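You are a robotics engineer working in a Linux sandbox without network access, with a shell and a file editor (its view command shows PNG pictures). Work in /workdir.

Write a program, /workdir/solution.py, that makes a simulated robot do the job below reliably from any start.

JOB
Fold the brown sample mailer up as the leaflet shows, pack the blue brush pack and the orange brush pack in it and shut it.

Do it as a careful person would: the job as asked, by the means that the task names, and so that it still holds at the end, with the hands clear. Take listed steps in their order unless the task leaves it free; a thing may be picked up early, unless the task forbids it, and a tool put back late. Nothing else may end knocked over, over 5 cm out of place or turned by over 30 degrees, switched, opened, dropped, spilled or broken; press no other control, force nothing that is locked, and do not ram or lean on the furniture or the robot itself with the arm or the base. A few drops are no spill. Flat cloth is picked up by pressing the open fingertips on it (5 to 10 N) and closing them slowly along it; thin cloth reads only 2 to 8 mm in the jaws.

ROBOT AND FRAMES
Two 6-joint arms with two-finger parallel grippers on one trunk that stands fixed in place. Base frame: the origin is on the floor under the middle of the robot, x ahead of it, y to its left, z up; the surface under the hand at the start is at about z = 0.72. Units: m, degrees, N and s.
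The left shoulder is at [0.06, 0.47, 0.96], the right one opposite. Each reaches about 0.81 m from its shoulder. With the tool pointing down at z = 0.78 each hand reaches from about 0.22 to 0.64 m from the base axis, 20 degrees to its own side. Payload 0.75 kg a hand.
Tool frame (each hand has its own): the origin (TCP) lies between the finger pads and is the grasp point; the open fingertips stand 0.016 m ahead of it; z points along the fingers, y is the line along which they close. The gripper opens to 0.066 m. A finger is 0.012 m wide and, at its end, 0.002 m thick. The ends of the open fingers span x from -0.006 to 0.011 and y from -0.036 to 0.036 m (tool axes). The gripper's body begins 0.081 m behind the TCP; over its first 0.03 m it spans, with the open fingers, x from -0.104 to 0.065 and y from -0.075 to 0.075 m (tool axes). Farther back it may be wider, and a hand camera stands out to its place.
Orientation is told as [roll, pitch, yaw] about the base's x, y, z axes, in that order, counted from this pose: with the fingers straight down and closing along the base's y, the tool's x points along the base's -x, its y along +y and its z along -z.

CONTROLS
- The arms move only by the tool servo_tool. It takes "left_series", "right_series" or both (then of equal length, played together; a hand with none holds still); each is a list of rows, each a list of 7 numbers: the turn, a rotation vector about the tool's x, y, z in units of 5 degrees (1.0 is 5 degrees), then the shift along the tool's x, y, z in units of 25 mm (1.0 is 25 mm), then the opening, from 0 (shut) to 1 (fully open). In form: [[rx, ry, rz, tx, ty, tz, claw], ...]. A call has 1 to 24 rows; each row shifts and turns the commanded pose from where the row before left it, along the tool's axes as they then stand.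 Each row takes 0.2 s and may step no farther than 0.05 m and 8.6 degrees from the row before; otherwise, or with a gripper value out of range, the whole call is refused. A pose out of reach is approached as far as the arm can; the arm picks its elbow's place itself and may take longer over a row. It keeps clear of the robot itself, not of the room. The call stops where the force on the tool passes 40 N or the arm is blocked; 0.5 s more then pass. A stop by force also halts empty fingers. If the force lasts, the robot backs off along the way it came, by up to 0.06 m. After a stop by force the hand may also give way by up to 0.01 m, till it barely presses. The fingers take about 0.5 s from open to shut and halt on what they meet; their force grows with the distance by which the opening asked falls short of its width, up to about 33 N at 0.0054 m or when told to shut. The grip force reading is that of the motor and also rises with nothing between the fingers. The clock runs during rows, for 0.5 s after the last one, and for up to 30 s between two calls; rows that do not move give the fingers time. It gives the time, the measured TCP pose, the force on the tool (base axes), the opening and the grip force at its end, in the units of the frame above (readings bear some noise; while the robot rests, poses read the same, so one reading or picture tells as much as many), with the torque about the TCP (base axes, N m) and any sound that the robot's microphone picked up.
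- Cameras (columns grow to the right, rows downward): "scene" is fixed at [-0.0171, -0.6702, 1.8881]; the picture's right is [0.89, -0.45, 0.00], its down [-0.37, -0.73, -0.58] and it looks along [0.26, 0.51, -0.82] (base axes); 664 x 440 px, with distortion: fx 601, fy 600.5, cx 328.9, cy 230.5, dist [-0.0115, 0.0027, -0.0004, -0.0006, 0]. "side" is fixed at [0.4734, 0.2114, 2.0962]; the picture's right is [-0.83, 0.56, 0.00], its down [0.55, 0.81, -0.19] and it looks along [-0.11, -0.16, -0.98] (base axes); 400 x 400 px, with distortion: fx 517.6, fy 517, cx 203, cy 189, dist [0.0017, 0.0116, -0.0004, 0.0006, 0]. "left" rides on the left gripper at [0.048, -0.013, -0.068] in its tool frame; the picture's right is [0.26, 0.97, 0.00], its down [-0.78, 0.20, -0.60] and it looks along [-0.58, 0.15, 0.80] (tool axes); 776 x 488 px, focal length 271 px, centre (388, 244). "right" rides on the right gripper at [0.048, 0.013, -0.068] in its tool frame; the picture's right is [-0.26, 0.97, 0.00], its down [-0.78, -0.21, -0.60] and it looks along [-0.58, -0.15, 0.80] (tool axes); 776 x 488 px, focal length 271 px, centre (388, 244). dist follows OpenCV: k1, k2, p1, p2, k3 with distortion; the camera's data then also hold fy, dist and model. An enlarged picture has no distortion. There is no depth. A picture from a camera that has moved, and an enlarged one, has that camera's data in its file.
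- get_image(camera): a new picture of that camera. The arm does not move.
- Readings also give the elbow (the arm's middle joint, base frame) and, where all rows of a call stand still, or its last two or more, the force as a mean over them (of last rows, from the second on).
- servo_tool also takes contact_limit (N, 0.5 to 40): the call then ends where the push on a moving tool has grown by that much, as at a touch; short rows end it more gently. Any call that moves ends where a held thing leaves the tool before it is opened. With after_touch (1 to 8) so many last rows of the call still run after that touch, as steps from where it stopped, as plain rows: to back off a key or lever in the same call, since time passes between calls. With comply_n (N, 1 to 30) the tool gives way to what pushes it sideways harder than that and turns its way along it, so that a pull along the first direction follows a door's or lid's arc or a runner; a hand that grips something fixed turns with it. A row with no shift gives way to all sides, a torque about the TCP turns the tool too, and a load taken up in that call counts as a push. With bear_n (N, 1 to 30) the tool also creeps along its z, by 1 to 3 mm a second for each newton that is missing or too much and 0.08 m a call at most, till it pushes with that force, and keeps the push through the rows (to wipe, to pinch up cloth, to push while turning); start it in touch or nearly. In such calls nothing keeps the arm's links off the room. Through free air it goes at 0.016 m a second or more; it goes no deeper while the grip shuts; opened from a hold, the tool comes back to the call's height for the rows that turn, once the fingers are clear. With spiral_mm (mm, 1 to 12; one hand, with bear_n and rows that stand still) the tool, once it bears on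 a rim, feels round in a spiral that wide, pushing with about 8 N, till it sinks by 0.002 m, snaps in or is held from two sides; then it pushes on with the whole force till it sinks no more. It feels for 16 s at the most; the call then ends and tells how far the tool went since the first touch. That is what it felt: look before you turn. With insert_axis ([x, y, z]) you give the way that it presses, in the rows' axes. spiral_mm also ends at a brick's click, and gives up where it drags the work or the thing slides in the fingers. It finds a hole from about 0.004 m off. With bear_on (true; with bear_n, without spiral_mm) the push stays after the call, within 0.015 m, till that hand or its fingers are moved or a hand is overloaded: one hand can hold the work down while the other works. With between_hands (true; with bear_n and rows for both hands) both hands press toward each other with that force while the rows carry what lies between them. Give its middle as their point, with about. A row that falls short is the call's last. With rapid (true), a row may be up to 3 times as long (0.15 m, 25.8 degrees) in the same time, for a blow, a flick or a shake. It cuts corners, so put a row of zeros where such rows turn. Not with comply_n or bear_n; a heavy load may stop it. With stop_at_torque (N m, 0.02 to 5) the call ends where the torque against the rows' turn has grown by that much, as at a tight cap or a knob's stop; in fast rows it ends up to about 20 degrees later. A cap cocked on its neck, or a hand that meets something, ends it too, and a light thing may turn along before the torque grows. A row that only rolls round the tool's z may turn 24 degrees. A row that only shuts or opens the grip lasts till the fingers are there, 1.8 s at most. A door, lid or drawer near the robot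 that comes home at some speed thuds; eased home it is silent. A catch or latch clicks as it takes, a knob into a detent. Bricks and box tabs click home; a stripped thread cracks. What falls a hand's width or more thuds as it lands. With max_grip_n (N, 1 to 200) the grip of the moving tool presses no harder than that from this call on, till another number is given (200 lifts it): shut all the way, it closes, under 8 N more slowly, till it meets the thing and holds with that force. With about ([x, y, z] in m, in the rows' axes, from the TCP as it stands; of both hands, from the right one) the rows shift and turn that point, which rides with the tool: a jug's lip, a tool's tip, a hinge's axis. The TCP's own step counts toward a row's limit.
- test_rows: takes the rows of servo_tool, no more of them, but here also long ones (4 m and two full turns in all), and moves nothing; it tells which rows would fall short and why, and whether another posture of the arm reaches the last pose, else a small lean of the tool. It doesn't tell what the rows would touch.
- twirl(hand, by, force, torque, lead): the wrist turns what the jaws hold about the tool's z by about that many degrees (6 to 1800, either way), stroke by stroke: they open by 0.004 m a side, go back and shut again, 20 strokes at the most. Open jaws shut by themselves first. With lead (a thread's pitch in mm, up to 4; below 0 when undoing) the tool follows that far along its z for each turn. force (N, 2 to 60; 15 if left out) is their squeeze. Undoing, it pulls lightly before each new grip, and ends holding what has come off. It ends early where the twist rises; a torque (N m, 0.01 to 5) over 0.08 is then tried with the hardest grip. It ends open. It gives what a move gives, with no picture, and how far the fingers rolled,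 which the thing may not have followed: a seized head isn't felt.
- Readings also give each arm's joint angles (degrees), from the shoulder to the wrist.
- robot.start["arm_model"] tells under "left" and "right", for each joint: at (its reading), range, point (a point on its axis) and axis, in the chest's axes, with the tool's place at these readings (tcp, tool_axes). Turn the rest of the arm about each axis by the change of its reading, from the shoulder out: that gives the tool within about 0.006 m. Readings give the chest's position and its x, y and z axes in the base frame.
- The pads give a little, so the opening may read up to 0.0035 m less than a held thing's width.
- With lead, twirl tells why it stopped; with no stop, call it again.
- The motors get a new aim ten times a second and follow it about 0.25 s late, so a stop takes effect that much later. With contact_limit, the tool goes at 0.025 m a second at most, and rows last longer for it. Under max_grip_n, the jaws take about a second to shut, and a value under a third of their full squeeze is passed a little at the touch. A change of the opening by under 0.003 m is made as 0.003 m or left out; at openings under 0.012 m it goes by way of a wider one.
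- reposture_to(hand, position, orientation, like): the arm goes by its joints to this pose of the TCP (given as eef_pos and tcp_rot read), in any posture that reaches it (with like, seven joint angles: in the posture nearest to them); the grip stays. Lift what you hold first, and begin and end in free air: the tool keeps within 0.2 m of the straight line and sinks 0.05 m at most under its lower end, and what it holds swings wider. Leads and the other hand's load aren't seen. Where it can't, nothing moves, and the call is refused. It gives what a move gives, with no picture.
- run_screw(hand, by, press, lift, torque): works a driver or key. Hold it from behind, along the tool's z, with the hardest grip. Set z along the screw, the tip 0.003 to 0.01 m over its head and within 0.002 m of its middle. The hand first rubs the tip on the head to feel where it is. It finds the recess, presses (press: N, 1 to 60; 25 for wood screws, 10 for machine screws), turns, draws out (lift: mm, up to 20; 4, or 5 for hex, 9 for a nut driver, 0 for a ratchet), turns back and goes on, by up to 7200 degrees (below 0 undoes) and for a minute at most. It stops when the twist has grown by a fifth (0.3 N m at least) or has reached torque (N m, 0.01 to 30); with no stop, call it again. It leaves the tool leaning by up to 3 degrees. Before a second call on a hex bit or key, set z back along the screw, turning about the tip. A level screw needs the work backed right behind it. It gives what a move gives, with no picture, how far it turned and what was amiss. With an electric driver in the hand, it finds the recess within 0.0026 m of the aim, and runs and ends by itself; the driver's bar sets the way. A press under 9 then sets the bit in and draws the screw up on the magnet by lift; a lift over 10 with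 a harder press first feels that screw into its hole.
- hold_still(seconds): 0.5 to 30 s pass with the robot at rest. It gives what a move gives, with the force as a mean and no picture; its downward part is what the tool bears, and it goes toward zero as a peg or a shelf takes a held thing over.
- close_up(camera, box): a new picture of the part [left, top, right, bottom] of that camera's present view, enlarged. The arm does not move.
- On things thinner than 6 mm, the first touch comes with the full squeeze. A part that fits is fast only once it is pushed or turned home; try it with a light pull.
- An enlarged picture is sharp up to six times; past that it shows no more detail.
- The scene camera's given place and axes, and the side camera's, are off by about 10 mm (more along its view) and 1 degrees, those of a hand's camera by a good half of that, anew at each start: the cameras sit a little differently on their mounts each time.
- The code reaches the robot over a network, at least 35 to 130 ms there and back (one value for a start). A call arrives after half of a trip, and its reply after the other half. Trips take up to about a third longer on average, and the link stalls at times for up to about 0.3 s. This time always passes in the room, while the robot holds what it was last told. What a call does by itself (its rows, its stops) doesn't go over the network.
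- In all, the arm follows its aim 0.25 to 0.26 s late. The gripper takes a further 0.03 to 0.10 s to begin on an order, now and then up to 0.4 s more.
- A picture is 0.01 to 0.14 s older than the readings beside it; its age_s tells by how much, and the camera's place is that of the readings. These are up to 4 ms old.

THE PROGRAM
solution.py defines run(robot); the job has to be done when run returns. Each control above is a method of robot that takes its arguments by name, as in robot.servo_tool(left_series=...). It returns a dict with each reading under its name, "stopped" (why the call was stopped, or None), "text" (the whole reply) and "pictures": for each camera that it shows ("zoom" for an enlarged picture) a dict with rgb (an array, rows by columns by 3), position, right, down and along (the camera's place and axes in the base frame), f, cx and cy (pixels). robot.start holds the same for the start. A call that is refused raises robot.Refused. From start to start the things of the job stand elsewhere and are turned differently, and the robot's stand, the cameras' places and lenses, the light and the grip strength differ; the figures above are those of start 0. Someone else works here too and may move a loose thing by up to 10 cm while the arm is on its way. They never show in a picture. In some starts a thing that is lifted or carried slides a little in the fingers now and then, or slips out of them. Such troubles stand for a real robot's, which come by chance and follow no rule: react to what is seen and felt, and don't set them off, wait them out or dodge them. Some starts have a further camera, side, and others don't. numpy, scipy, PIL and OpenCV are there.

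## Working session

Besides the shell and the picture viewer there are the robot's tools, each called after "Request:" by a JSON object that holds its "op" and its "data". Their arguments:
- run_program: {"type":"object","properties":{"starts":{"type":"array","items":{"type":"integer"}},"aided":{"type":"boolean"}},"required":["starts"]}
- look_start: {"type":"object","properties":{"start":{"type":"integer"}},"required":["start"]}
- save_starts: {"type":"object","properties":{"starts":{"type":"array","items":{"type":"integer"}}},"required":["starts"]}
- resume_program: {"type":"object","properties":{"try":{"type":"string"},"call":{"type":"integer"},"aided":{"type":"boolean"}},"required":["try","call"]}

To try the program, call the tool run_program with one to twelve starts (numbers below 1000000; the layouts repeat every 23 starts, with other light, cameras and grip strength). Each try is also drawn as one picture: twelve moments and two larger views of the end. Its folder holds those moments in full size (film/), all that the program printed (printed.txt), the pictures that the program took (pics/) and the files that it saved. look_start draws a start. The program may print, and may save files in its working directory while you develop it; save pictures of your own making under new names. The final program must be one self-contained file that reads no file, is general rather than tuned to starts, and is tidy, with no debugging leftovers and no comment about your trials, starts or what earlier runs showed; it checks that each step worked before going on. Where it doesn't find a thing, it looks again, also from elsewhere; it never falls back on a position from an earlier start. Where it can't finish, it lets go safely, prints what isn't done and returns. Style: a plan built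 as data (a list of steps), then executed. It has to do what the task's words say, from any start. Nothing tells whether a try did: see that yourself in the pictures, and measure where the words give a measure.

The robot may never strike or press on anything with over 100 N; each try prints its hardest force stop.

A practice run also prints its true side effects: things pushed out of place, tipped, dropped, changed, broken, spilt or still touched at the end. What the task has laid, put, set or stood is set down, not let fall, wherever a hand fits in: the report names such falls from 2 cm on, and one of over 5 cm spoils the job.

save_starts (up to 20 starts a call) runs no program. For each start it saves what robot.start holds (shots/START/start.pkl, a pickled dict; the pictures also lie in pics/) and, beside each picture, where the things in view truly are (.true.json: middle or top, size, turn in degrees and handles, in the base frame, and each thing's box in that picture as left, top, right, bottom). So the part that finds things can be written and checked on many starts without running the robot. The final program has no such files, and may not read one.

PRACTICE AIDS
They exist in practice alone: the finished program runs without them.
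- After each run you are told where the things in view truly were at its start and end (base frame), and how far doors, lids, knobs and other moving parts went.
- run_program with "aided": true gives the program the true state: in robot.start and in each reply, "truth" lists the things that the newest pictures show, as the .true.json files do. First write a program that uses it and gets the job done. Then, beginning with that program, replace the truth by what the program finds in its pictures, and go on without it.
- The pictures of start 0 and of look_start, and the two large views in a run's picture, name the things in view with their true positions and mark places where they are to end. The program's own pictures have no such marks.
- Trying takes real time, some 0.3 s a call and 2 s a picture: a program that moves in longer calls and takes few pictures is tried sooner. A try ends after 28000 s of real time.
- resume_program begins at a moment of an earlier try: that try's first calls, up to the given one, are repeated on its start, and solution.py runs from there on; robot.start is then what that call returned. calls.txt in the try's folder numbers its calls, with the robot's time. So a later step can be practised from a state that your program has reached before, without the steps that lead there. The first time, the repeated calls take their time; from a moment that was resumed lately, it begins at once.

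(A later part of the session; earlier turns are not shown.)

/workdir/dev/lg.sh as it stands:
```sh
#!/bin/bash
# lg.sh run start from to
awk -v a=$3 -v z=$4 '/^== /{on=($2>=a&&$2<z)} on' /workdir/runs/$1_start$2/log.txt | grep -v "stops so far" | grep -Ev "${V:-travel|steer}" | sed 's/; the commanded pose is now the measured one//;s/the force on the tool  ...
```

```bash
cd /workdir/dev; echo 91; ./lg.sh 058 91 1 6 | grep -v "^  !" | cut -c1-170 | head -60; echo; echo 79;  ./lg.sh 058 79 4 8 | cut -c1-170| head -40
```

```text
91
== 1 fold the front wall up 72.7 44 real 147
   look#47 v1 hit 1.00/110 err [-0.5  1.3  0.3]  glance
pressed l[-78  -1   1] F[ 2  0 20] w60  |m [0 0] 0 t0 
bite l[-78   0   1] F[ 3  3 21] w55  |m [-1  0] 0 t0 
rolled l[-69   1  23] F[-4  1 18] w50 front=51 |m [-1  0] 0 t0 
let go l[-52   2  58] F[ 0  0 -2] w66 front=25 |m [2 0] 1 t0 
   look#61 v1 hit 0.99/220 err [-0.2  1.1 -0.6] front 25-2  
   look#63 v1 hit 0.99/77 err [-0.8 -0.4 -1. ]  glance
pressed l[-83  42   3] F[ 3 -1  6] w66  |m [-1 -1] -0 t0 
bite l[-79  43   3] F[-7  0 14] w53 front=29 |m [-2  0] 1 t0 
rolled l[-70  42  23] F[-5  2  9] w50 front=74 |m [-1 -1] 1 t0 
back l[-81  41   3] F[ 3 -1  0] w66 front=40 |m [ 1 -1] 1 t0 
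crimp l[-80  41   3] F[-3  0 11] w59  |m [ 0 -1] 1 t0 
crimp l[-78  41   3] F[-5  0 12] w51  |m [-1 -1] 1 t0 
crimp l[-75  42   3] F[-8 -1 15] w44 front=42 |m [-2 -1] 1 t0 
crimp l[-71  42   3] F[-9  1 17] w37 front=50 |m [-3 -1] 1 t0 
crimp l[-68  42   3] F[-7  1 16] w30 front=59 |m [-3 -1] 1 t0 
crimp l[-63  42   3] F[-6  0 14] w22 front=66 |m [-2 -1] -0 t0 
crimp l[-60  42   3] F[-5  0 10] w14 front=73 |m [-3 -1] 1 t0 
crimp l[-56  42   3] F[-6  0 12] w7 front=81 |m [-3 -1] 1 t0 
crimp l[-54  43   3] F[-8  0 14] w2 front=89 |m [-3 -1] -0 t0 
pinched l[-53  43   3] F[-6  1 17] w2  |m [-3 -1] -0 t0 
carried to [  0.325   0.22  -10.001] l[-50  43   3] F[-1  2  3] w2  |m [1 1] 2 t0 
over l[-40  43   8] F[-4  0  5] w9 front=128 |m [ 4 -2] 1 t0 
off l[-51  42   3] F[ 3 -1  2] w40 front=72 |m [11 -3] 1 t0 
   look#99 v1 hit 0.96/116 moved [11 -4  0] err [ 0.3  1.1 -0.7] front 72-1  
   look#101 v2 hit 0.98/281 moved [11 -4  0] err [ 0.2  0.7 -0.7] front 72-0  
== 2 lift a back ear 191.8 101 real 441
   look#105 v1 hit 0.98/128 err [ 0.5 -0.7 -0.2]  glance
pressed l[ 80 115   1] F[ 7  0 21] w55  |m [ 0 -2] -0 t0 
bite l[ 79 112   2] F[ 5 -4 19] w47  |m [ 0 -2] 1 t0 
rolled l[ 79 105  20] F[-2  1 17] w43 bearL=47 |m [ 0 -2] 1 t0 
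let go l[79 88 56] F[ 0  1 -2] w66 bearL=23 |m [ 0 -2] 1 t0 
   look#125 v1 hit 0.99/213 err [ 1.3 -0.1 -0.6] bearL 23-0  
== 3 raise the back wall 244.8 125 real 556
before l[ 96 135  34] F[-1  0  1] w66  |m [-1  0] 1 t0 
ear gripped l[96 99 14] F[-1  0  1] w2 bearL=45 |m [-1  0] -0 t1 
roll l[ 39 103  46] F[ 1  0 -3] w2 back=101 bearL=-1 |m [-4  1] 1 t0 
rest l[ 68 103  44] F[ 2  1 -3] w40 back=50 bearL=13 |m [-4  1] 1 t0 
   look#142 v1 hit 0.92/189 err [ 1.2 -0.8 -0.3] back 50+1 bearL 13-1  
== 4 crease the back wall 287.0 142 real 658
wall gripped l[88 81 46] F[1 2 0] w2 bearL=5 |m [-1  1] 0 t0 
roll l[24 81 53] F[2 1 4] w2 back=118 lid=1 wingL=1 outerL=-1 |m [-1  1] 0 t0 
open l[ 1 84 40] F[1 0 1] w50  |m [-3  0] 1 t0 
push l[-6 85 27] F[3 0 5] w50 back=135 bearL=-0 outerL=0 |m [-3  0] 1 t0 
pressed l[-14  86  17] F[ 9 -1 19] w51 back=147 bearL=-25 wingL=-1 bearR=-24 |m [-6  0] 2 t0 
off l[39 84 53] F[-2 -1  1] w55 back=86 bearL=-3 bearR=-11 |m [-7  0] 2 t0 
   look#164 v1 hit 0.97/184 moved [-5  1  2] err [ 1.6  0.7 -0.7] front 71-1 back 86-0 lid 0+1 bearR -11+5 OFF 
   look#166 v2 hit 0.96/474 moved [-7  2  2] err [ 0.2  0.6 -0.4] front 71+1 back 86-2 lid 0+2 bearR -11+7 OFF 
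== 5 bring the mailer near 346.3 166 real 813
   Short Short no place for the mailer [('hold_by', 1005), ('take_back', 978), ('near_place', 1007), ('find_place', 815)]
stopped l[-59 -53 170] F[ 1  0 -1] w66 r[ 165 -324  453] F[2 2 2] w0 front=71 |m [ 0 -2] 0 t0 
  stopped: no place for the mailer
   look#175 v1 hit 0.94/200 err [ 0.3 -0.5 -0.3]  
   look#177 v2 hit 0.94/358 err [ 0.2 -0.8 -0.3]  
   Short Short no place for the mailer [('hold_by', 1005), ('take_back', 978), ('near_place', 1007), ('find_place', 815)]
stopped l[-17  89  95] F[1 0 2] w66 r[ 163 -325  456] F[1 1 1] w24  |m [0 1] 0 t0 
  stopped: no place for the mailer
   look#186 v1 hit 0.96/143 err [ 0.3 -1.  -0.5]  
   look#188 v2 hit 0.95/306 err [ 0.4 -0.9 -0.5]  

79
== 4 crease the back wall 295.9 144 real 662
wall gripped l[89 80 48] F[ 0  1 -1] w2 bearL=7 |m [-1 -1] 0 t0 
roll l[24 80 54] F[-1  5  6] w2 back=117 lid=3 bearL=3 wingL=1 |m [ 0 -1] 0 t0 
open l[ 0 85 40] F[1 0 1] w50 back=116 lid=1 bearL=4 |m [-4 -1] 1 t0 
push l[-6 85 26] F[ 2 -1  3] w50 back=132 bearL=0 |m [-5 -1] 1 t0 
pressed l[-13  86  17] F[ 8 -2 15] w51 back=146 bearL=-23 bearR=-22 |m [-5 -1] 1 t0 
off l[39 83 51] F[-2  0  1] w55 back=86 bearL=-3 bearR=-10 |m [-7 -2] 2 t0 
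   look#166 v1 hit 0.99/144 moved [-6  0  2] err [ 1.1  2.4 -0.4] front 71-1 back 86+0 lid 1+1  
   look#170 v2 hit 0.98/287 moved [-7  0  2] err [ 0.8  1.8 -0.3] front 70-1 back 86+0 lid 1+0  
== 5 bring the mailer near 356.5 170 real 818
   look#177 v1 hit 0.89/253 err [0.7 3.2 0.4]  glance
back gripped l[56 81 56] F[ 1 -1 -1] w2 bearL=-2 |m [-1 -4] -1 t0 
carried to [0.345 0.12  0.   ] l[61 82 54] F[-3  2  5] w2 back=79 |m [-1 -4] 1 t0 
   look#186 v1 hit 0.98/138 moved [ 0 -5  1] err [-0.2  0.2 -0.2] back 79-1 bearR -10+1  
== 6 turn the right back ear in 391.3 186 real 900
start r[  83 -158   49] F[-3 -2  2] w0  |m [ 0 -1] 0 t1 
ear in r[ 37 -56  31] F[-3 -4  2] w0 back=78 bearL=6 bearR=172 |m [-7  4] -5 t0 
ear done r[  14 -141  108] F[ 0  0 -2] w0 bearL=5 bearR=100 |m [-6  3] -4 t0 
   look#198 v1 hit 0.95/150 moved [-5  3 -4] err [ 0.3 -0.1  0. ] back 78+1 bearL 5-6 bearR 100-2 OFF 
== 7 turn the left back ear in 427.3 198 real 1014
   look#203 v1 hit 0.96/171 err [-0.4  0.2 -0.1] front 70-0  
stopped l[ 19 121 494] F[1 0 0] w30 r[-27 -43 131] F[-2 -6  0] w66 bearL=2 |m [0 0] 0 t0 
  stopped: no way for the right hand
   look#212 v1 hit 0.95/185 err [-0.6  1.2  0.2] bearL 2+1  
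   look#214 v2 hit 0.95/379 err [-0.8  1.   0.2] bearL 2+1  
   look#217 v1 hit 0.95/172 err [-0.3  0.1 -0.1] front 70+0  
stopped l[ 48 462 390] F[3 0 0] w66 r[-28 -42 131] F[-1 -5  1] w66  |m [0 0] 0 t0 
  stopped: no way for the right hand
   look#224 v1 hit 0.95/187 err [ 1.   0.6 -0.3] bearL 2+1  
   look#226 v2 hit 0.95/359 err [ 0.1  0.2 -0.2] bearL 2+0  
   look#228 v1 hit 0.96/168 err [-0.2 -0.1 -0.1] front 70+0  
stopped l[ 46 462 391] F[0 1 0] w66 r[-26 -39 133] F[ 1 -1  1] w66  |m [0 0] 0 t0 
  stopped: no way for the right hand
   look#235 v1 hit 0.94/187 err [-0.4  0.8  0.2] bearL 2+1  
   look#237 v2 hit 0.95/375 err [-0.7  0.7  0.2] bearL 2+1  
   look#240 v1 hit 0.96/170 err [-0.3  0.3 -0.1] front 70-0  
stopped l[ 48 462 390] F[2 0 0] w66 r[-28 -42 131] F[-2 -4  0] w66  |m [0 0] 0 t0 
  stopped: no way for the right hand
   look#247 v1 hit 0.95/190 err [ 1.   0.5 -0.2] bearL 2+1  
   look#249 v2 hit 0.95/359 err [ 0.3  0.3 -0.1] bearL 2+0  
```

```bash
cd /workdir/dev; echo 77;  V=travel ./lg.sh 058 77 5 10 | cut -c1-190| head -60
```

```text
77
== 5 bring the mailer near 343.7 163 real 862
   steer 3 (73,88,-74) (73,85,-62)
   look#170 v1 hit 0.81/253 err [ 1.2 -2.1  0.6]  glance
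back gripped l[58 81 55] F[2 0 0] w2 back=84 |m [-2  0] -1 t0 
carried to [0.365 0.12  0.   ] l[62 83 54] F[-1  1  6] w2 back=79 |m [-2  1] 0 t0 
   look#179 v1 hit 0.95/94 err [ 2.3 -0.3 -0.4] back 79-1 bearR -8+0  
== 6 turn the right back ear in 378.7 179 real 946
   steer 17 (48,-78,99) (48,-94,106) (40,-144,66) (32,-158,43) (32,-158,43) (32,-158,43)
start r[  85 -159   48] F[-2 -2  1] w0 bearL=-1 |m [-2  0] -1 t1 
ear in r[ 40 -56  32] F[-3 -4  0] w0 back=78 bearL=4 bearR=171 |m [-6  2] -3 t1 
ear done r[  17 -138  113] F[ 1  0 -2] w0 bearR=99 |m [-5  1] -2 t1 
   look#192 v1 hit 0.98/167 moved [-5  0 -2] err [ 0.7 -1.5 -0.5] back 78-1 bearR 99-3  
== 7 turn the left back ear in 414.0 192 real 1063
   look#197 v1 hit 0.97/192 err [ 0.6 -1.5 -0.3] front 73+0  
   steer 5 (21,-106,-88)
   look#200 v1 hit 1.00/56 err [ 1.9 -0.2 -0.3]  glance
front gripped r[-63 -53  46] F[-1 -4  1] w2 front=82 |m [-7  2] -1 t0 
   look#207 v1 hit 0.95/219 err [ 2.1 -2.2  0.6] back 78+3  
   steer 43 (48,63,129) (48,78,148) (48,110,-174) (32,135,-157) (40,126,144) (48,125,90)
start l[ 85 158  48] F[-1  0  2] w0 front=102 |m [-4  2] -1 t15 
ear in l[59 68 37] F[10  9  8] w0 front=132 back=51 lid=2 fearL=-2 bearL=-123 wingL=12 fearR=-13 bearR=97 outerR=10 |m [-59  -5] 12 t41 
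ear done l[ 19 140 109] F[ 3  0 -3] w0 back=68 lid=-0 bearL=-54 wingL=17 fearR=-2 wingR=-39 outerR=1 |m [-45  -6] 13 t46 
   look#222 v2 hit 0.60/206 BAD moved [-71  -8   7] err [-28.3   1.   -5. ] front 132-43 back 68+24 bearL -54+146 wingL 17-17 wingR -39+40 OFF 
   look#227 v4 hit 0.42/455 BAD moved [-69 -19   7] err [-31.1  -9.5  -5.4] front 132-48 back 68+22 lid -0+7 bearL -54+141 wingL 17-10 wingR -39+41 OF
   look#233 v6 hit 0.87/889 moved [-40  -7  17] err [-1.4 -3.4  4.7] front 132-42 back 68+4 bearL -54+144 wingR -40+41 OFF 
== 8 turn the left front ear in 565.9 233 real 1656
   steer 72 (56,14,-104) (56,43,-84) (32,68,-144) (24,55,-162) (24,83,-143) (24,55,-162)
start l[-87 158  48] F[-1  3  3] w0 front=128 back=62 lid=31 bearL=-60 wingL=52 bearR=92 wingR=-21 |m [-7  6] 1 t48 
  ! the right wrist leant on something, up to 37 N
  ! hardest press of base, trunk or arm so far: 37 N
  ! stopped in row 24 (left hand):  49 N 
   Short Short stopped in row 24 (left hand):  49 N  [('turn_ear', 1021), ('move', 244), ('send', 228)]
stopped l[ 11 115  18] F[ 3  6 -1] w0 r[-43 -50  19] F[-1 -1  7] w4 front=136 back=35 fearL=-4 bearL=-59 wingL=32 outerL=-1 fearR=-5 bearR=128 outerR=
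  stopped: stopped in row 24 (left hand):  49 N 
  ! the right wrist leant on something, up to 10 N
  ! hardest press of base, trunk or arm so far: 37 N
  ! the right wrist leant on something, up to 5 N
  ! hardest press of base, trunk or arm so far: 37 N
  ! hardest press of base, trunk or arm so far: 37 N
  ! hardest press of base, trunk or arm so far: 37 N
  ! hardest press of base, trunk or arm so far: 37 N
  ! hardest press of base, trunk or arm so far: 37 N
  ! hardest press of base, trunk or arm so far: 37 N
  ! hardest press of base, trunk or arm so far: 37 N
  ! hardest press of base, trunk or arm so far: 37 N
  ! hardest press of base, trunk or arm so far: 37 N
  ! hardest press of base, trunk or arm so far: 37 N
  ! hardest press of base, trunk or arm so far: 37 N
   look#251 v2 hit 0.71/537 moved [ 19  -8 -10] err [-0.6 -1.8 -0.3] fearL -1-2 bearL -57+147 wingL 38-26 wingR -21+22 OFF 
  ! hardest press of base, trunk or arm so far: 37 N
  ! hardest press of base, trunk or arm so far: 37 N
  ! hardest press of base, trunk or arm so far: 37 N
   look#255 v1 hit 0.94/168 err [ 1.9 -1.1 -0.2] front 79+0 bearL -57+147 wingL 38-26 wingR -21+22 OFF 
   steer 1 (21,-106,-88)
  ! hardest press of base, trunk or arm so far: 37 N
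  ! hardest press of base, trunk or arm so far: 37 N
   look#258 v1 hit 0.93/69 err [ 1.8 -0.7 -0. ] front 79-7 bearL -57+147 wingL 38-26 wingR -21+22 OFF glance
  ! hardest press of base, trunk or arm so far: 37 N
  ! hardest press of base, trunk or arm so far: 37 N
front gripped r[-59 -54  45] F[-1 -2  1] w2 front=90 back=62 lid=22 fearL=-1 bearL=-57 wingL=38 outerL=0 fearR=-2 bearR=99 outerR=0 |m [-4  2] -1 t7 
```

```bash
cd /workdir/runs/058_start77; ls | head -30 | tr '\n' ' '; ls pics | sed -n 1,200p | tr '\n' ' ' | cut -c1-1500; sed -n 200,224p calls.txt | cut -c1-150; cat /workdir/dev/look.py
```

```text
calls.txt film film.png k006.pkl k008.pkl k010.pkl k012.pkl k019.pkl k021.pkl k024.pkl k026.pkl k028.pkl k031.pkl k033.pkl k035.pkl k037.pkl k039.pkl k042.pkl k044.pkl k047.pkl k050.pkl k053.pkl k065.pkl k067.pkl k069.pkl k101.pkl k103.pkl k107.pkl k124.pkl k137.pkl 000_left.json 000_left.png 000_right.json 000_right.png 000_scene.json 000_scene.png 000_side.json 000_side.png 007_left.json 007_left.png 009_left.json 009_left.png 012_left.json 012_left.png 015_left.json 015_left.png 023_left.json 023_left.png 025_left.json 025_left.png 029_left.json 029_left.png 032_left.json 032_left.png 034_left.json 034_left.png 038_right.json 038_right.png 040_right.json 040_right.png 043_right.json 043_right.png 046_right.json 046_right.png 048_right.json 048_right.png 052_right.json 052_right.png 054_right.json 054_right.png 058_right.json 058_right.png 062_left.json 062_left.png 066_left.json 066_left.png 082_left.json 082_left.png 085_left.json 085_left.png 088_left.json 088_left.png 127_left.json 127_left.png 130_left.json 130_left.png 135_right.json 135_right.png 154_left.json 154_left.png 170_left.json 170_left.png 195_left.json 195_left.png 199_left.json 199_left.png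 207_left.json 207_left.png 217_right.json 217_right.png 231_right.json 231_right.png 237_right.json 237_right.png 240_right.json 240_right.png 248_left.json 248_left.png 262_left.json 262_left.png 265_left.json 265_left.png 268_left.json 268_left.png 271_left.json 271_left.png 274_left.json 274_left.png 278_left.json 278_left.png 295_left.json 295_left.png 298_left.json 298_left.png 302_right.json 302_right.png 305_right.json 305_right.png 311_left.json 311_left.png 314_left.json 314_left.png 316_left.json 316_left.png 319_left.json 319_left.png 322_left.json 322_left.png 324_left
200 439.4 s servo_tool
201 440.6 s servo_tool
202 443.4 s reposture_to
203 444.8 s servo_tool
204 444.8 s get_image
205 458.9 s reposture_to
206 462.8 s reposture_to
207 464.4 s servo_tool
208 466.2 s servo_tool
209 471.8 s servo_tool
210 475.7 s servo_tool
211 480.3 s hold_still
212 483.7 s servo_tool
213 485.2 s servo_tool
214 487.9 s reposture_to
215 489.4 s servo_tool
216 489.5 s get_image
217 494.3 s reposture_to
218 496.2 s reposture_to
219 496.2 s get_image
220 508.9 s reposture_to
221 509.9 s reposture_to
222 510.0 s get_image
223 521.6 s reposture_to
224 521.7 s get_image
def snap(b,h):
    """a picture from a hand's camera"""
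    a=b.arm[h]; reply=b.r.get_image(camera=h); b.upd(reply); view=View(reply['pictures'][h],*a.camera()); view.q=a.q.copy()
    for P in arm_parts(a)[:4]: view.fill(view.blind,P,4 if a.shots else 14)
    for P in arm_parts(b.arm[OTHER[h]]): view.fill(view.blind,P,4)
    if b.load and h=='right': p,R=a.pose; view.fill(view.blind,p+b.load.corners@R.T,10)
    if a.cast is None: a.cast=view.cast()
    view.sort_colours(np.array([0.05,0.1]) if a.cast is None else a.cast); b.keep(view,h)
    return view
def solve_arms(b):
    """the joint and camera offsets of both arms, and the blank's place, that explain all shots"""
    def misfit(x):
        cals=dict(zip(HANDS,x[:24].reshape(2,12))); M,c=turned(x[24:]); out=[(x[24:]-pose_of(b))/[0.03,0.03,0.05]]
        for h,cal in cals.items():
            R0,p0=ex(cal[6:9])@MOUNT[h][1],MOUNT[h][0]+cal[9:]; out.append(cal/np.repeat([1,3,0.008,0.007],3))
            for q,Rc,pc,weight in b.arm[h].shots:
                p,R=fk(h,q+cal[:6]); out.append(weight@np.r_[rv(M.T@R@R0@Rc.T),(p+R@p0-c)@M-pc])
        return np.concatenate(out)
    scale=np.r_[np.tile(np.repeat([1,1,0.01,0.003],3),2),0.003,0.003,0.01]; x0=np.r_[b.arm['left'].cal,b.arm['right'].cal,pose_of(b)]
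    x=x0+scale*(least_squares(lambda u:misfit(x0+scale*(u-1)),np.ones(len(x0)),loss='soft_l1',f_scale=1.5,diff_step=1e-3,max_nfev=20).x-1)
    for h,cal in zip(HANDS,x[:24].reshape(2,12)): a=b.arm[h]; a.cal=cal; a.goal=fk(h,a.qg+cal[:6])
    set_pose(b,x[24:])
def shots_apart(b):
    """how far (mm) the shots disagree about the blank's place"""
    corners=block((-0.1,0.1),(-0.1,0.1),(0,)); errors=[]
    for a in b.arm.values():
        for q,Rc,pc,_ in a.shots: R,p=a.camera(q); errors.append(np.linalg.norm((corners-pc)@Rc@R.T+p-b.c-corners@b.M.T,axis=1).mean()*1000)
    b.note('shots %s'%np.round(errors,1))
    return max(errors)
def add_shot(b,h,view):
    weight=fit_camera(view,pose_of(b)); a=b.arm[h]; b.log(weight is None,'   no shot',h)
    if weight is not None:
        T=np.kron(np.eye(2),b.M); a.shots.append((view.q,b.M.T@view.R,(view.p-b.c)@b.M,weight@T)); solve_arms(b)
def fkv(h,Q):
    """tool positions and axes, elbows and wrists for rows of joint angles"""
    sg=SIDE[h]; a=np.radians(Q); turn=lambda seq,*v:Rot.from_euler(seq,np.stack(v,1)).as_matrix()
    elbow=[.06,.47*sg,.96]+turn('ZY',-sg*a[:,0],a[:,1])@[.06,0,.3]; F=turn('ZY',-sg*a[:,0],a[:,1]+a[:,2]); wrist=elbow+F[:,:,2]*FORE
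    R=F@turn('ZYZ',-sg*a[:,3],a[:,4],-sg*a[:,5]); return wrist+R[:,:,2]*HAND,R,elbow,wrist
def arm_points(b,h,Q,width):
    p,R,elbow,wrist=fkv(h,Q+b.arm[h].cal[:6]); hand=np.vstack([block((4,),(-width/2,width/2),(16,)),hand_points(h,width)]); hand=hand[hand[:,2]>-230]
    links=elbow[:,None]+(wrist-elbow)[:,None]*np.linspace(0,1,6)[:,None]
    return np.concatenate([p[:,None]+hand@R.transpose(0,2,1)/1000,(links[:,:,None]+block(*[(-0.035,0.035)]*3)).reshape(len(Q),-1,3)],1)
def gaps(b,h,Q,width):
    """how far (mm) an arm at these joint angles keeps from everything around it"""
    P=arm_points(b,h,Q,width); x,y,z=np.moveaxis(P,-1,0); g=b.arm[OTHER[h]]; other=cKDTree(arm_points(b,g.h,g.qg[None],g.claw)[0])
    leaflet=np.maximum.reduce([b.leaflet[0]+0.25*(z-TABLE)-x,abs(y-b.leaflet[1])-0.28,z-1.08]); tray=np.maximum(np.hypot(x-b.tray[0],y-b.tray[1])-0.13,z-TABLE-0.022)
    room=np.minimum.reduce([np.maximum(x-0.16,z-0.835),leaflet,tray,np.maximum(0.53-y,z-0.83)]).min(1)*1000; apart=other.query(P[:,::3],distance_upper_bound=0.1)[0].min(1)*1000-25
    gap,through=clearance((P-b.c)@b.M*1000,b.ang,nearest=0)
    return np.minimum.reduce([room,apart,gap-through])
def travel(b,h,q,width=None,want=22):
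    """go by the joints, round whatever is in the way"""
    a=b.arm[h]; width=a.claw if width is None else width; q0=a.qg
    def raised(q):
        p,R=fk(h,q+a.cal[:6]); Q,spare=room_near(b,h,p+[(0,0,0.07),(-0.03,0,0.15),(0,0.1*SIDE[h],0.1)],np.array([R]*3),q)
        return [[]]+[[v] for v in Q[:3][spare[:3]>0]]+[[np.r_[q[0],min(q[1],-5),95,q[3:]]]]
    ways=[np.array([q0,*u,*v,q]) for u in raised(q0) for v in raised(q)]+[np.array([q0,np.r_[HOME[h],q0[3:]],np.r_[HOME[h],q[3:]],q])]
    length=lambda w:np.abs(np.diff(w,axis=0)*[2,2,2,1,1,1]).max(1).sum(); best=(-np.inf,None); ends=gaps(b,h,np.array([q0,q]),max(width,a.claw))
    for way in sorted(ways,key=length):
        Q=np.vstack([np.linspace(u,v,int(np.abs((v-u)*[3,3,3,1,1,0.7]).max()/7)+2) for u,v in zip(way,way[1:])]); tips=fkv(h,Q)[0]
        need=np.minimum(want,np.min([e-2+150*np.linalg.norm(tips-t,axis=1) for e,t in zip(ends,tips[[0,-1]])],axis=0)); spare=(gaps(b,h,Q,max(width,a.claw))-need).min()
        if spare>best[0]: best=spare,way
        if spare>=0: break
    b.log(best[0]<-5 or len(best[1])>2,'   travel',h,len(best[1]),'%.0f'%best[0],ends.round())
    for v in best[1][1:]: b.swing(h,v)
    if abs(width-a.claw)>1: b.jaws(h,width)
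def viewpoints(b,h,targets,distances,count=500):
    """joint angles from which the hand's camera sees a target above its fingers"""
    rng=np.random.default_rng(0); R=ATTITUDES[rng.integers(len(ATTITUDES),size=8*count)]; a=b.arm[h]
    p=np.array(targets)[rng.integers(len(targets),size=len(R))]-R@unit([-0.22,0,1])*rng.choice(distances,len(R))[:,None]-R@MOUNT[h][0]
    q,spare=room_near(b,h,p,R,a.qg); return q[:len(p)][(spare[:len(p)]>8)&(abs(q[:len(p),4])>15)][:count]
def gather(b,h,count):
    """take pictures of the flat blank in postures that differ as much as they can, and calibrate the arm from them"""
    a=b.arm[h]; Q=viewpoints(b,h,[b.c+b.M@(x,y*SIDE[h],0) for x,y in ((0,0.03),(0.04,0.1),(-0.03,0.1))],(0.17,0.21,0.26,0.32)); Q=Q[gaps(b,h,Q,66)>(30 if a.shots else 50)]
    p,R=fkv(h,Q)[:2]; apart=lambda q:np.linalg.norm((Q-q)*[3,3,3,1,1.5,0.8],axis=1); tried=[shot[0] for shot in a.shots]; want=len(tried)+count
    for _ in range(count+4):
        worth=np.min([apart(q) for q in tried],axis=0)-0.25*apart(a.qg) if a.shots else 600*p[:,2]-300*R[:,2,2]-0.5*apart(a.qg)+sum(np.minimum(apart(q),60) for q in tried)
        tried.append(Q[worth.argmax()])
        try: travel(b,h,tried[-1],66,30)
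        except Short: continue
        add_shot(b,h,snap(b,h))
        if len(a.shots)==want: return
    raise Short('the %s camera does not find the flat mailer'%h)
```

```bash
cd /workdir/runs/058_start77; ls film; ls pics | grep png | tr '\n' ' ' | cut -c300-700; grep -n "travel" log.txt | sed -n 1,30p | tr '\n' ';' | cut -c1-900; awk '/^== 7/,/^== 8/' log.txt | cut -c1-140 | head -12
```

```text
00_0s.png
01_35s.png
02_74s.png
03_96s.png
04_144s.png
05_208s.png
06_298s.png
07_418s.png
08_598s.png
09_710s.png
10_855s.png
11_966s.png
_left.png 082_left.png 085_left.png 088_left.png 127_left.png 130_left.png 135_right.png 154_left.png 170_left.png 195_left.png 199_left.png 207_left.png 217_right.png 231_right.png 237_right.png 240_right.png 248_left.png 262_left.png 265_left.png 268_left.png 271_left.png 274_left.png 278_left.png 295_left.png 298_left.png 302_right.png 305_right.png 311_left.png 314_left.png 316_left.png 319_lef
6:   travel left 3 16 [48. 58.];8:   travel right 3 21 [62. 70.];57:   travel left 3 2 [48. -1.];64:   travel left 3 6 [35. 54.];66:   travel left 4 10 [53. 81.];70:   travel left 4 2 [81.  8.];77:   travel right 4 0 [31. 35.];89:   travel left 3 2 [67. 16.];93:   travel left 3 7 [ 29. 102.];95:   travel left 3 8 [102.  34.];97:   travel left 3 11 [208.  33.];98:   travel left 3 4 [ 33. 236.];114:   travel left 3 6 [ 28. 306.];142:   travel left 3 9 [ 31. 265.];150:   travel left 3 0 [195.  37.];163:   travel left 4 5 [30. 28.];188:   travel left 3 20 [237.  42.];191:   travel left 3 8 [ 42. 256.];210:   travel left 3 34 [237.  56.];222:   travel left 3 20 [237.  42.];243:   travel left 3 34 [302.  56.];
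== 7 turn the left back ear in 414.0 192 real 1063
   look#197 v1 hit 0.97/192 err [ 0.6 -1.5 -0.3] front 73+0  
   steer 5 (21,-106,-88)
   look#200 v1 hit 1.00/56 err [ 1.9 -0.2 -0.3]  glance
front gripped r[-63 -53  46] F[-1 -4  1] w2 front=82 |m [-7  2] -1 t0 
   look#207 v1 hit 0.95/219 err [ 2.1 -2.2  0.6] back 78+3  
   steer 43 (48,63,129) (48,78,148) (48,110,-174) (32,135,-157) (40,126,144) (48,125,90)
   travel left 3 2 [67. 16.]
start l[ 85 158  48] F[-1  0  2] w0 front=102 |m [-4  2] -1 t15 
ear in l[59 68 37] F[10  9  8] w0 front=132 back=51 lid=2 fearL=-2 bearL=-123 wingL=12 fearR=-13 bearR=97 outerR=10 |m [-59  -5] 12 t41 
ear done l[ 19 140 109] F[ 3  0 -3] w0 back=68 lid=-0 bearL=-54 wingL=17 fearR=-2 wingR=-39 outerR=1 |m [-45  -6] 13 t46 
   travel left 3 7 [ 29. 102.]
```

View /workdir/runs/058_start77/pics/248_left.png

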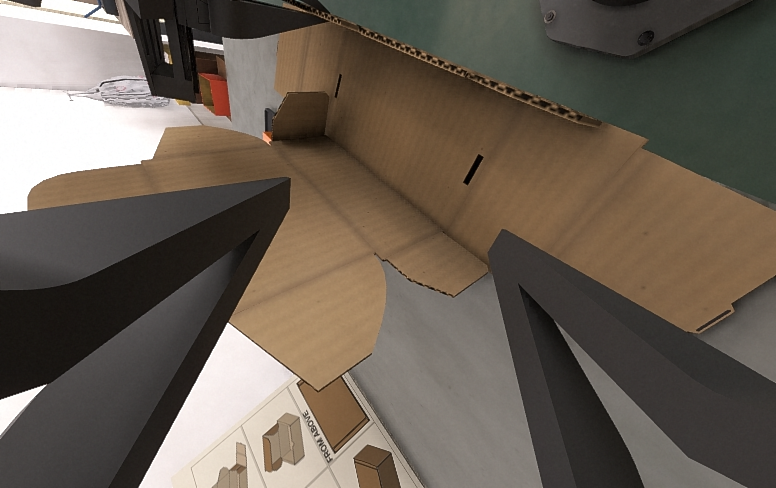

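```bash
cd /workdir/dev; echo 74; V="travel|hardest" ./lg.sh 058 74 16 30 | cut -c1-165 | head -120
```

```text
74
== 16 pack the blue brush pack 986.2 437 real 2499
   look#442 v1 hit 0.94/186 err [ 0.1 -2.1  0.1] back 89-1 lid -1+1 wingR 83-68 innerR 93+5 OFF 
   blue b at [  63. -349.   13.] tilt 0  0.86 err [-2. -4. -0.] yaw -0.8 true tilt 0
   blue b at [  64. -347.   13.] tilt 0  0.77 err [-1. -2. -0.] yaw -0.7 true tilt 0
   steer 78 (30,-38,-38) (31,-132,-78) (31,-132,-78)
   blue b at [  66. -347.   13.] tilt 0  0.85 err [ 1. -2.  0.] yaw -0.3 true tilt 0
pack gripped r[ 102 -372   12] F[-3 -1  2] w37  |m [0 2] -0 t0 
   look#456 v1 hit 1.00/32 BAD err [-0.1 -1.3 -1. ] wingR 83-68 innerR 93+5 OFF glance
pack down r[ 11 -35  42] F[-2 -2  5] w37 lid=-0 wingR=68 |m [ 6 -5] 2 t0 
pack in r[ -2 -38 124] F[ 1  0 -2] w47 lid=-2 |m [ 1 -7] 2 t0 
   look#463 v1 hit 0.95/188 moved [ 0 -9  2] err [-0.7 -1.8 -0.3] wingR 68-52 innerR 93+5 OFF 
   blue b at [14. 70. 13.] tilt 0  0.70 err [ 4. 55.  1.] yaw -0.6 true tilt 0
   blue b at [12. 68. 12.] tilt 0  0.56 err [ 2. 54.  0.] yaw -0.8 true tilt 0
  not yet
   look#471 v1 hit 0.91/129 moved [ 4 -4  3] err [-0.7 -1.1 -0.4] back 89-1 lid -1+0 wingR 64-49 innerR 93+5 OFF 
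   blue b at [11. 10. 12.] tilt 0  0.98 err [-0. -4.  0.] yaw 0.2 true tilt 0
   blue b at [10. 10. 13.] tilt 1  0.94 err [-2. -4.  1.] yaw -0.1 true tilt 0
   steer 2 (20,180,-180)
   look#480 v1 hit 0.75/84 err [ 0.2  0.4 -0.5] wingR 64-49 innerR 93+5 OFF glance
dragged l[11  0 22] F[-3  6  9] w30 front=89 wingR=64 |m [ 2 -9] 0 t0 
   look#489 v1 hit 0.96/178 moved [ 2 -9  0] err [-1.   0.2 -0.6] wingR 65-6 innerR 93+5 OFF 
   blue b at [ 9. 14. 12.] tilt 0  1.00 err [-1.  2.  0.] yaw -0.2 true tilt 0
   blue b at [10. 13. 13.] tilt 0  0.98 err [-0.  1.  1.] yaw -0.1 true tilt 0
  not yet
   look#499 v1 hit 0.98/165 err [-1.8 -0.5 -0.8] back 89-1 lid -1+1  
   blue b at [ 9. 10. 12.] tilt 0  0.99 err [-2. -3.  0.] yaw -0.2 true tilt 0
   blue b at [ 9. 10. 12.] tilt 0  0.99 err [-2. -3.  0.] yaw -0.2 true tilt 0
== 17 push the blue brush pack to the back 1108.7 503 real 2704
   steer 19 (8,180,180) (0,180,-180) (12,180,-180)
   look#508 v1 hit 1.00/90 err [ 0.2  1.5 -0.4] topR 87-5  glance
pushed l[ 8  9 14] F[ 2 -2 -1] w44  |m [2 0] 1 t0 
   look#517 v1 hit 0.87/176 err [ 0.1  0.3 -0.2] topR 87-5  
   blue b at [  27. -602.   12.] tilt 0  0.90 err [  -4. -612.    0.] yaw 78.9 true tilt 0
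   Short ValueError cannot reshape array of size 0 into shape (0,newaxis,3) [('push_back', 1154), ('locate_pack', 761), ('gaze', 670), ('gaps', 516), 
stopped l[ 42  99 268] F[-3  3  0] w66 r[ 110 -359  421] F[2 1 1] w66  |m [0 0] 0 t0 
  stopped: cannot reshape array of size 0 into shape (0,newaxis,3)
   look#525 v1 hit 0.93/165 err [ 0.7  0.7 -0.5] topR 87-5  
   look#528 v2 hit 0.93/281 err [ 0.4  0.2 -0.5] topR 87-5  
   blue b at [29. 13. 12.] tilt 0  0.98 err [-1.  2.  0.] yaw 0.4 true tilt 0
   blue b at [30. 13. 12.] tilt 0  0.97 err [-0.  2.  0.] yaw 0.3 true tilt 0
== 18 pack the orange brush pack 1160.8 534 real 2785
   look#539 v1 hit 0.97/165 err [-1.1 -1.1 -0.9] back 89-1 lid -1+1 topR 87-5  
   orange at [  87. -267.   13.] tilt 0  0.96 err [-3. -2. -0.] yaw -1.0 true tilt 0
   orange at [  88. -266.   13.] tilt 0  0.85 err [-2. -0.  0.] yaw -0.9 true tilt 0
   steer 51 (22,-42,138) (21,-122,95) (21,-122,95)
   orange at [  88. -264.   13.] tilt 0  0.89 err [-2.  2.  0.] yaw -0.1 true tilt 0
pack gripped r[ 104 -276   11] F[-4 -2  3] w37  |m [1 1] 1 t0 
   look#553 v1 hit 0.00/0 BAD err [-1.1 -1.1 -0.9] topR 87-5  glance
pack down r[ -3 -17  29] F[-3 -6  7] w37 lid=-3 |m [-2  1] 1 t0 
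pack in r[-18 -17 113] F[ 1  2 -2] w47 lid=-2 |m [-10  -1] 2 t0 
   look#560 v1 hit 0.97/100 moved [-10  -2   2] err [-0.1 -0.7 -0.1] topR 86-5  
   orange at [-2. 10. 12.] tilt 0  0.91 err [ 1. 11. -9.] yaw -0.7 true tilt 35
   orange at [-4. -3. 21.] tilt 30  0.78 err [-0. -2. -0.] yaw 0.2 true tilt 35
== 19 fold the tuck flap 1218.9 566 real 2887
   look#569 v1 hit 0.96/216 err [0.2 0.5 0.5] front 89+0 topR 86-5  
   steer 37 (36,91,90)
   look#572 v1 hit 0.97/40 BAD err [ 0.5 -0.2  0.2]  glance
front gripped l[-51  51  53] F[-1  2  3] w2  |m [0 0] 0 t0 
   look#578 v1 hit 0.93/134 err [-0.6 -0.1 -0.7] back 89-1 topR 86-5  
   steer 44 (90,-90,-0) (90,-90,-180) (90,-90,180) (90,-90,-180)
flap gripped r[ 57 -60 191] F[-3 -2  1] w2 lid=-3 |m [0 1] 1 t1 
flap folded r[ 14 -54 154] F[-8 -1  5] w4 front=88 lid=17 tuck=87 wingR=62 |m [7 8] 6 t0 
flap done r[  22 -120  203] F[ 2  2 -2] w30 lid=6 tuck=49 wingR=69 |m [1 3] 2 t0 
   look#592 v1 hit 0.99/259 err [-0.3 -1.1 -0.9] lid 6+0 tuck 49-1  
  not yet
   steer 47 (81,-103,160) (87,-106,164) (96,-105,163) (85,-105,163)
flap gripped r[ 24 -59 179] F[-2 -2  1] w2 lid=4 |m [-1  1] -0 t0 
flap folded r[  5 -54 147] F[-8 -2  5] w4 lid=22 tuck=89 wingL=-6 topR=93 innerR=86 |m [7 7] 6 t0 
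flap done r[   9 -120  201] F[ 1  1 -3] w30 lid=9 tuck=52 wingL=-1 wingR=71 |m [0 1] 1 t0 
   look#605 v1 hit 0.99/175 err [-0.9 -1.4 -1. ] lid 9+1 tuck 52+1 topR 94-12 innerR 86+12  
== 20 fold the right wing 1302.8 605 real 3101
   steer 1 (74,-92,-62) (74,-92,-62) (74,-92,-62) (74,-92,-62) (74,-92,-62)
wing in r[ 43 -59 121] F[-3 -3  2] w66 wingR=126 |m [0 2] 1 t0 
wing over r[ 39 -46 119] F[-2 -5  2] w16 lid=8 wingR=161 |m [0 2] 1 t0 
wing done r[  34 -149  161] F[ 3  2 -3] w66 lid=6 wingR=94 |m [0 2] 1 t0 
   look#615 v1 hit 0.93/92 err [-1.7 -0.9  0.1] lid 6-0 wingR 94+2 topR 93-12 innerR 86+11  
== 21 fold the left wing 1328.5 615 real 3164
   look#622 v1 hit 0.94/151 err [-1.4 -0.9 -0.2] front 89-0 topR 93-12 innerR 86+11  
   steer 21 (46,-180,-0)
   look#625 v1 hit 0.87/98 err [-1.6 -1.  -0.4] topR 93-12 innerR 86+11  glance
side gripped r[-13 -90  45] F[-1 -3  2] w9 front=89 innerR=87 |m [2 2] 0 t0 
   look#633 v1 hit 0.90/215 err [ 0.6 -0.1  0.9] back 90-1 topR 94-12 innerR 87+10  
   steer 2 (74,92,72) (74,93,55) (74,93,61) (74,92,72) (74,92,72)
wing in l[ 47  59 122] F[-2  2  1] w66 lid=8 wingL=129 |m [-1  0] -1 t1 
wing over l[ 42  45 121] F[0 2 1] w16 wingL=161 |m [0 0] -1 t1 
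wing done l[ 40 149 162] F[ 2 -1 -2] w66 lid=6 wingL=94 |m [0 0] -1 t0 
   look#644 v1 hit 0.95/127 err [ 0.4  0.3 -0.1] lid 6+2 wingL 94-0 topR 94-13 innerR 86+11  
   look#647 v2 hit 0.97/275 err [ 1.5  0.1 -0.2] lid 6+1 wingL 94-1 topR 94-13 innerR 86+11  
== 22 shut the lid 1389.0 647 real 3305
   refused it found no way there; nothing moved
   look#656 v1 hit 0.98/192 err [-0.1  0.5  0.1] lid 7+1 tuck 52-0 topR 93-12 innerR 86+11  
   steer 36 (75,65,-33) (69,70,-40) (45,95,-95) (33,171,-93) (6,129,-90)
   look#659 v1 hit 0.95/176 err [ 1.9 -0.3  0.8] topR 93-12 innerR 86+11  glance
vee l[ 32  45 156] F[0 0 1] w59 lid=9 |m [-1  0] -0 t0 
shut6 l[ -3  44 130] F[ 2 -3  1] w45 back=91 lid=37 tuck=81 |m [ 5 -2] -2 t0 
shut8 l[-15  44 107] F[ 1 -2  0] w36 lid=58 tuck=74 |m [17 -5] -6 t0 
shut10 l[-24  45  84] F[-1  3  2] w36 lid=72 tuck=66 |m [18 -4] -7 t0 
shut12 l[-44  45  78] F[-1  2  2] w66 lid=76 tuck=52 |m [13 -3] -5 t0 
shut14 l[-46  44  71] F[-5  7 12] w65 lid=85 tuck=51 |m [13 -3] -5 t0 
pressed l[-46  44  71] F[-3  0 13] w66  |m [13 -3] -5 t0 
shut l[-45  45 131] F[ 0  0 -2] w66 lid=52 |m [ 9 -1] -3 t0 
   look#671 v1 hit 0.93/138 moved [ 14 -11   5] err [-28.6   0.2  -0.1] back 91-32 lid 62+25 tuck 52+9 topR 93-12 innerR 86+11 OFF 
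   look#673 v2 hit 0.75/267 moved [ 18 -12   7] err [-31.7   2.3  -0.4] back 91-33 lid 52+29 tuck 52+1 topR 93-12 innerR 86+11 OFF 
later l[  9  28 133] F[ 0  1 -1] w66 tuck=52 |m [32 -2] 0 t0 
  not yet
   look#675 v1 hit 0.74/233 moved [6 0 0] err [-26.3   0.8  -0.2] back 91-32 lid 52+29 tuck 52-10 topR 93-12 innerR 86+11 OFF 
   look#677 v2 hit 0.89/428 moved [14  1  0] err [-17.8  -0.5  -0.5] back 91-18 lid 52+17 tuck 52+1 topR 93-12 innerR 86+11 OFF 
   steer 22 (62,84,-70) (63,101,-123) (51,114,-114) (54,119,-119) (45,94,-94)
   look#679 v1 hit 0.99/137 err [-16.3  -1.7   0. ] back 91-18 lid 52+18 topR 93-12 innerR 86+11 OFF glance
vee l[ -8  44 112] F[-1  1  2] w59 lid=55 |m [18  1] 1 t0 
shut6 l[-2 45 91] F[-1  1 -2] w38 lid=75 tuck=53 |m [35  0] -5 t0 
shut8 l[-3 44 87] F[ 0 -1  3] w38 lid=77 |m [38 -2] -5 t0 
shut10 l[-5 44 82] F[ 1 -1  2] w38 lid=80 |m [38 -2] -5 t0 
shut12 l[-27  44  76] F[-1  2  2] w66 lid=81 tuck=52 |m [38 -2] -5 t0 
shut14 l[-24  40  74] F[ 0  0 12] w66 lid=85 |m [38 -2] -5 t0 
pressed l[-23  41  73] F[ 0  0 10] w66 tuck=51 |m [38 -2] -5 t0 
shut l[-21  40 134] F[ 2  0 -2] w66 lid=52 |m [37 -2] -4 t0 
   look#691 v1 hit 1.00/119 moved [18  4 -5] err [-18.    0.   -0.2] back 91-19 lid 52+18 tuck 51+2 topR 93-12 innerR 86+11 OFF 
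   look#694 v2 hit 0.99/279 moved [35  7 -5] err [-0.6  0.2 -0.2] lid 52+3 tuck 51-0 topR 93-12 innerR 86+11  
later l[-63 -31 167] F[1 0 1] w66  |m [1 0] 0 t0 
```

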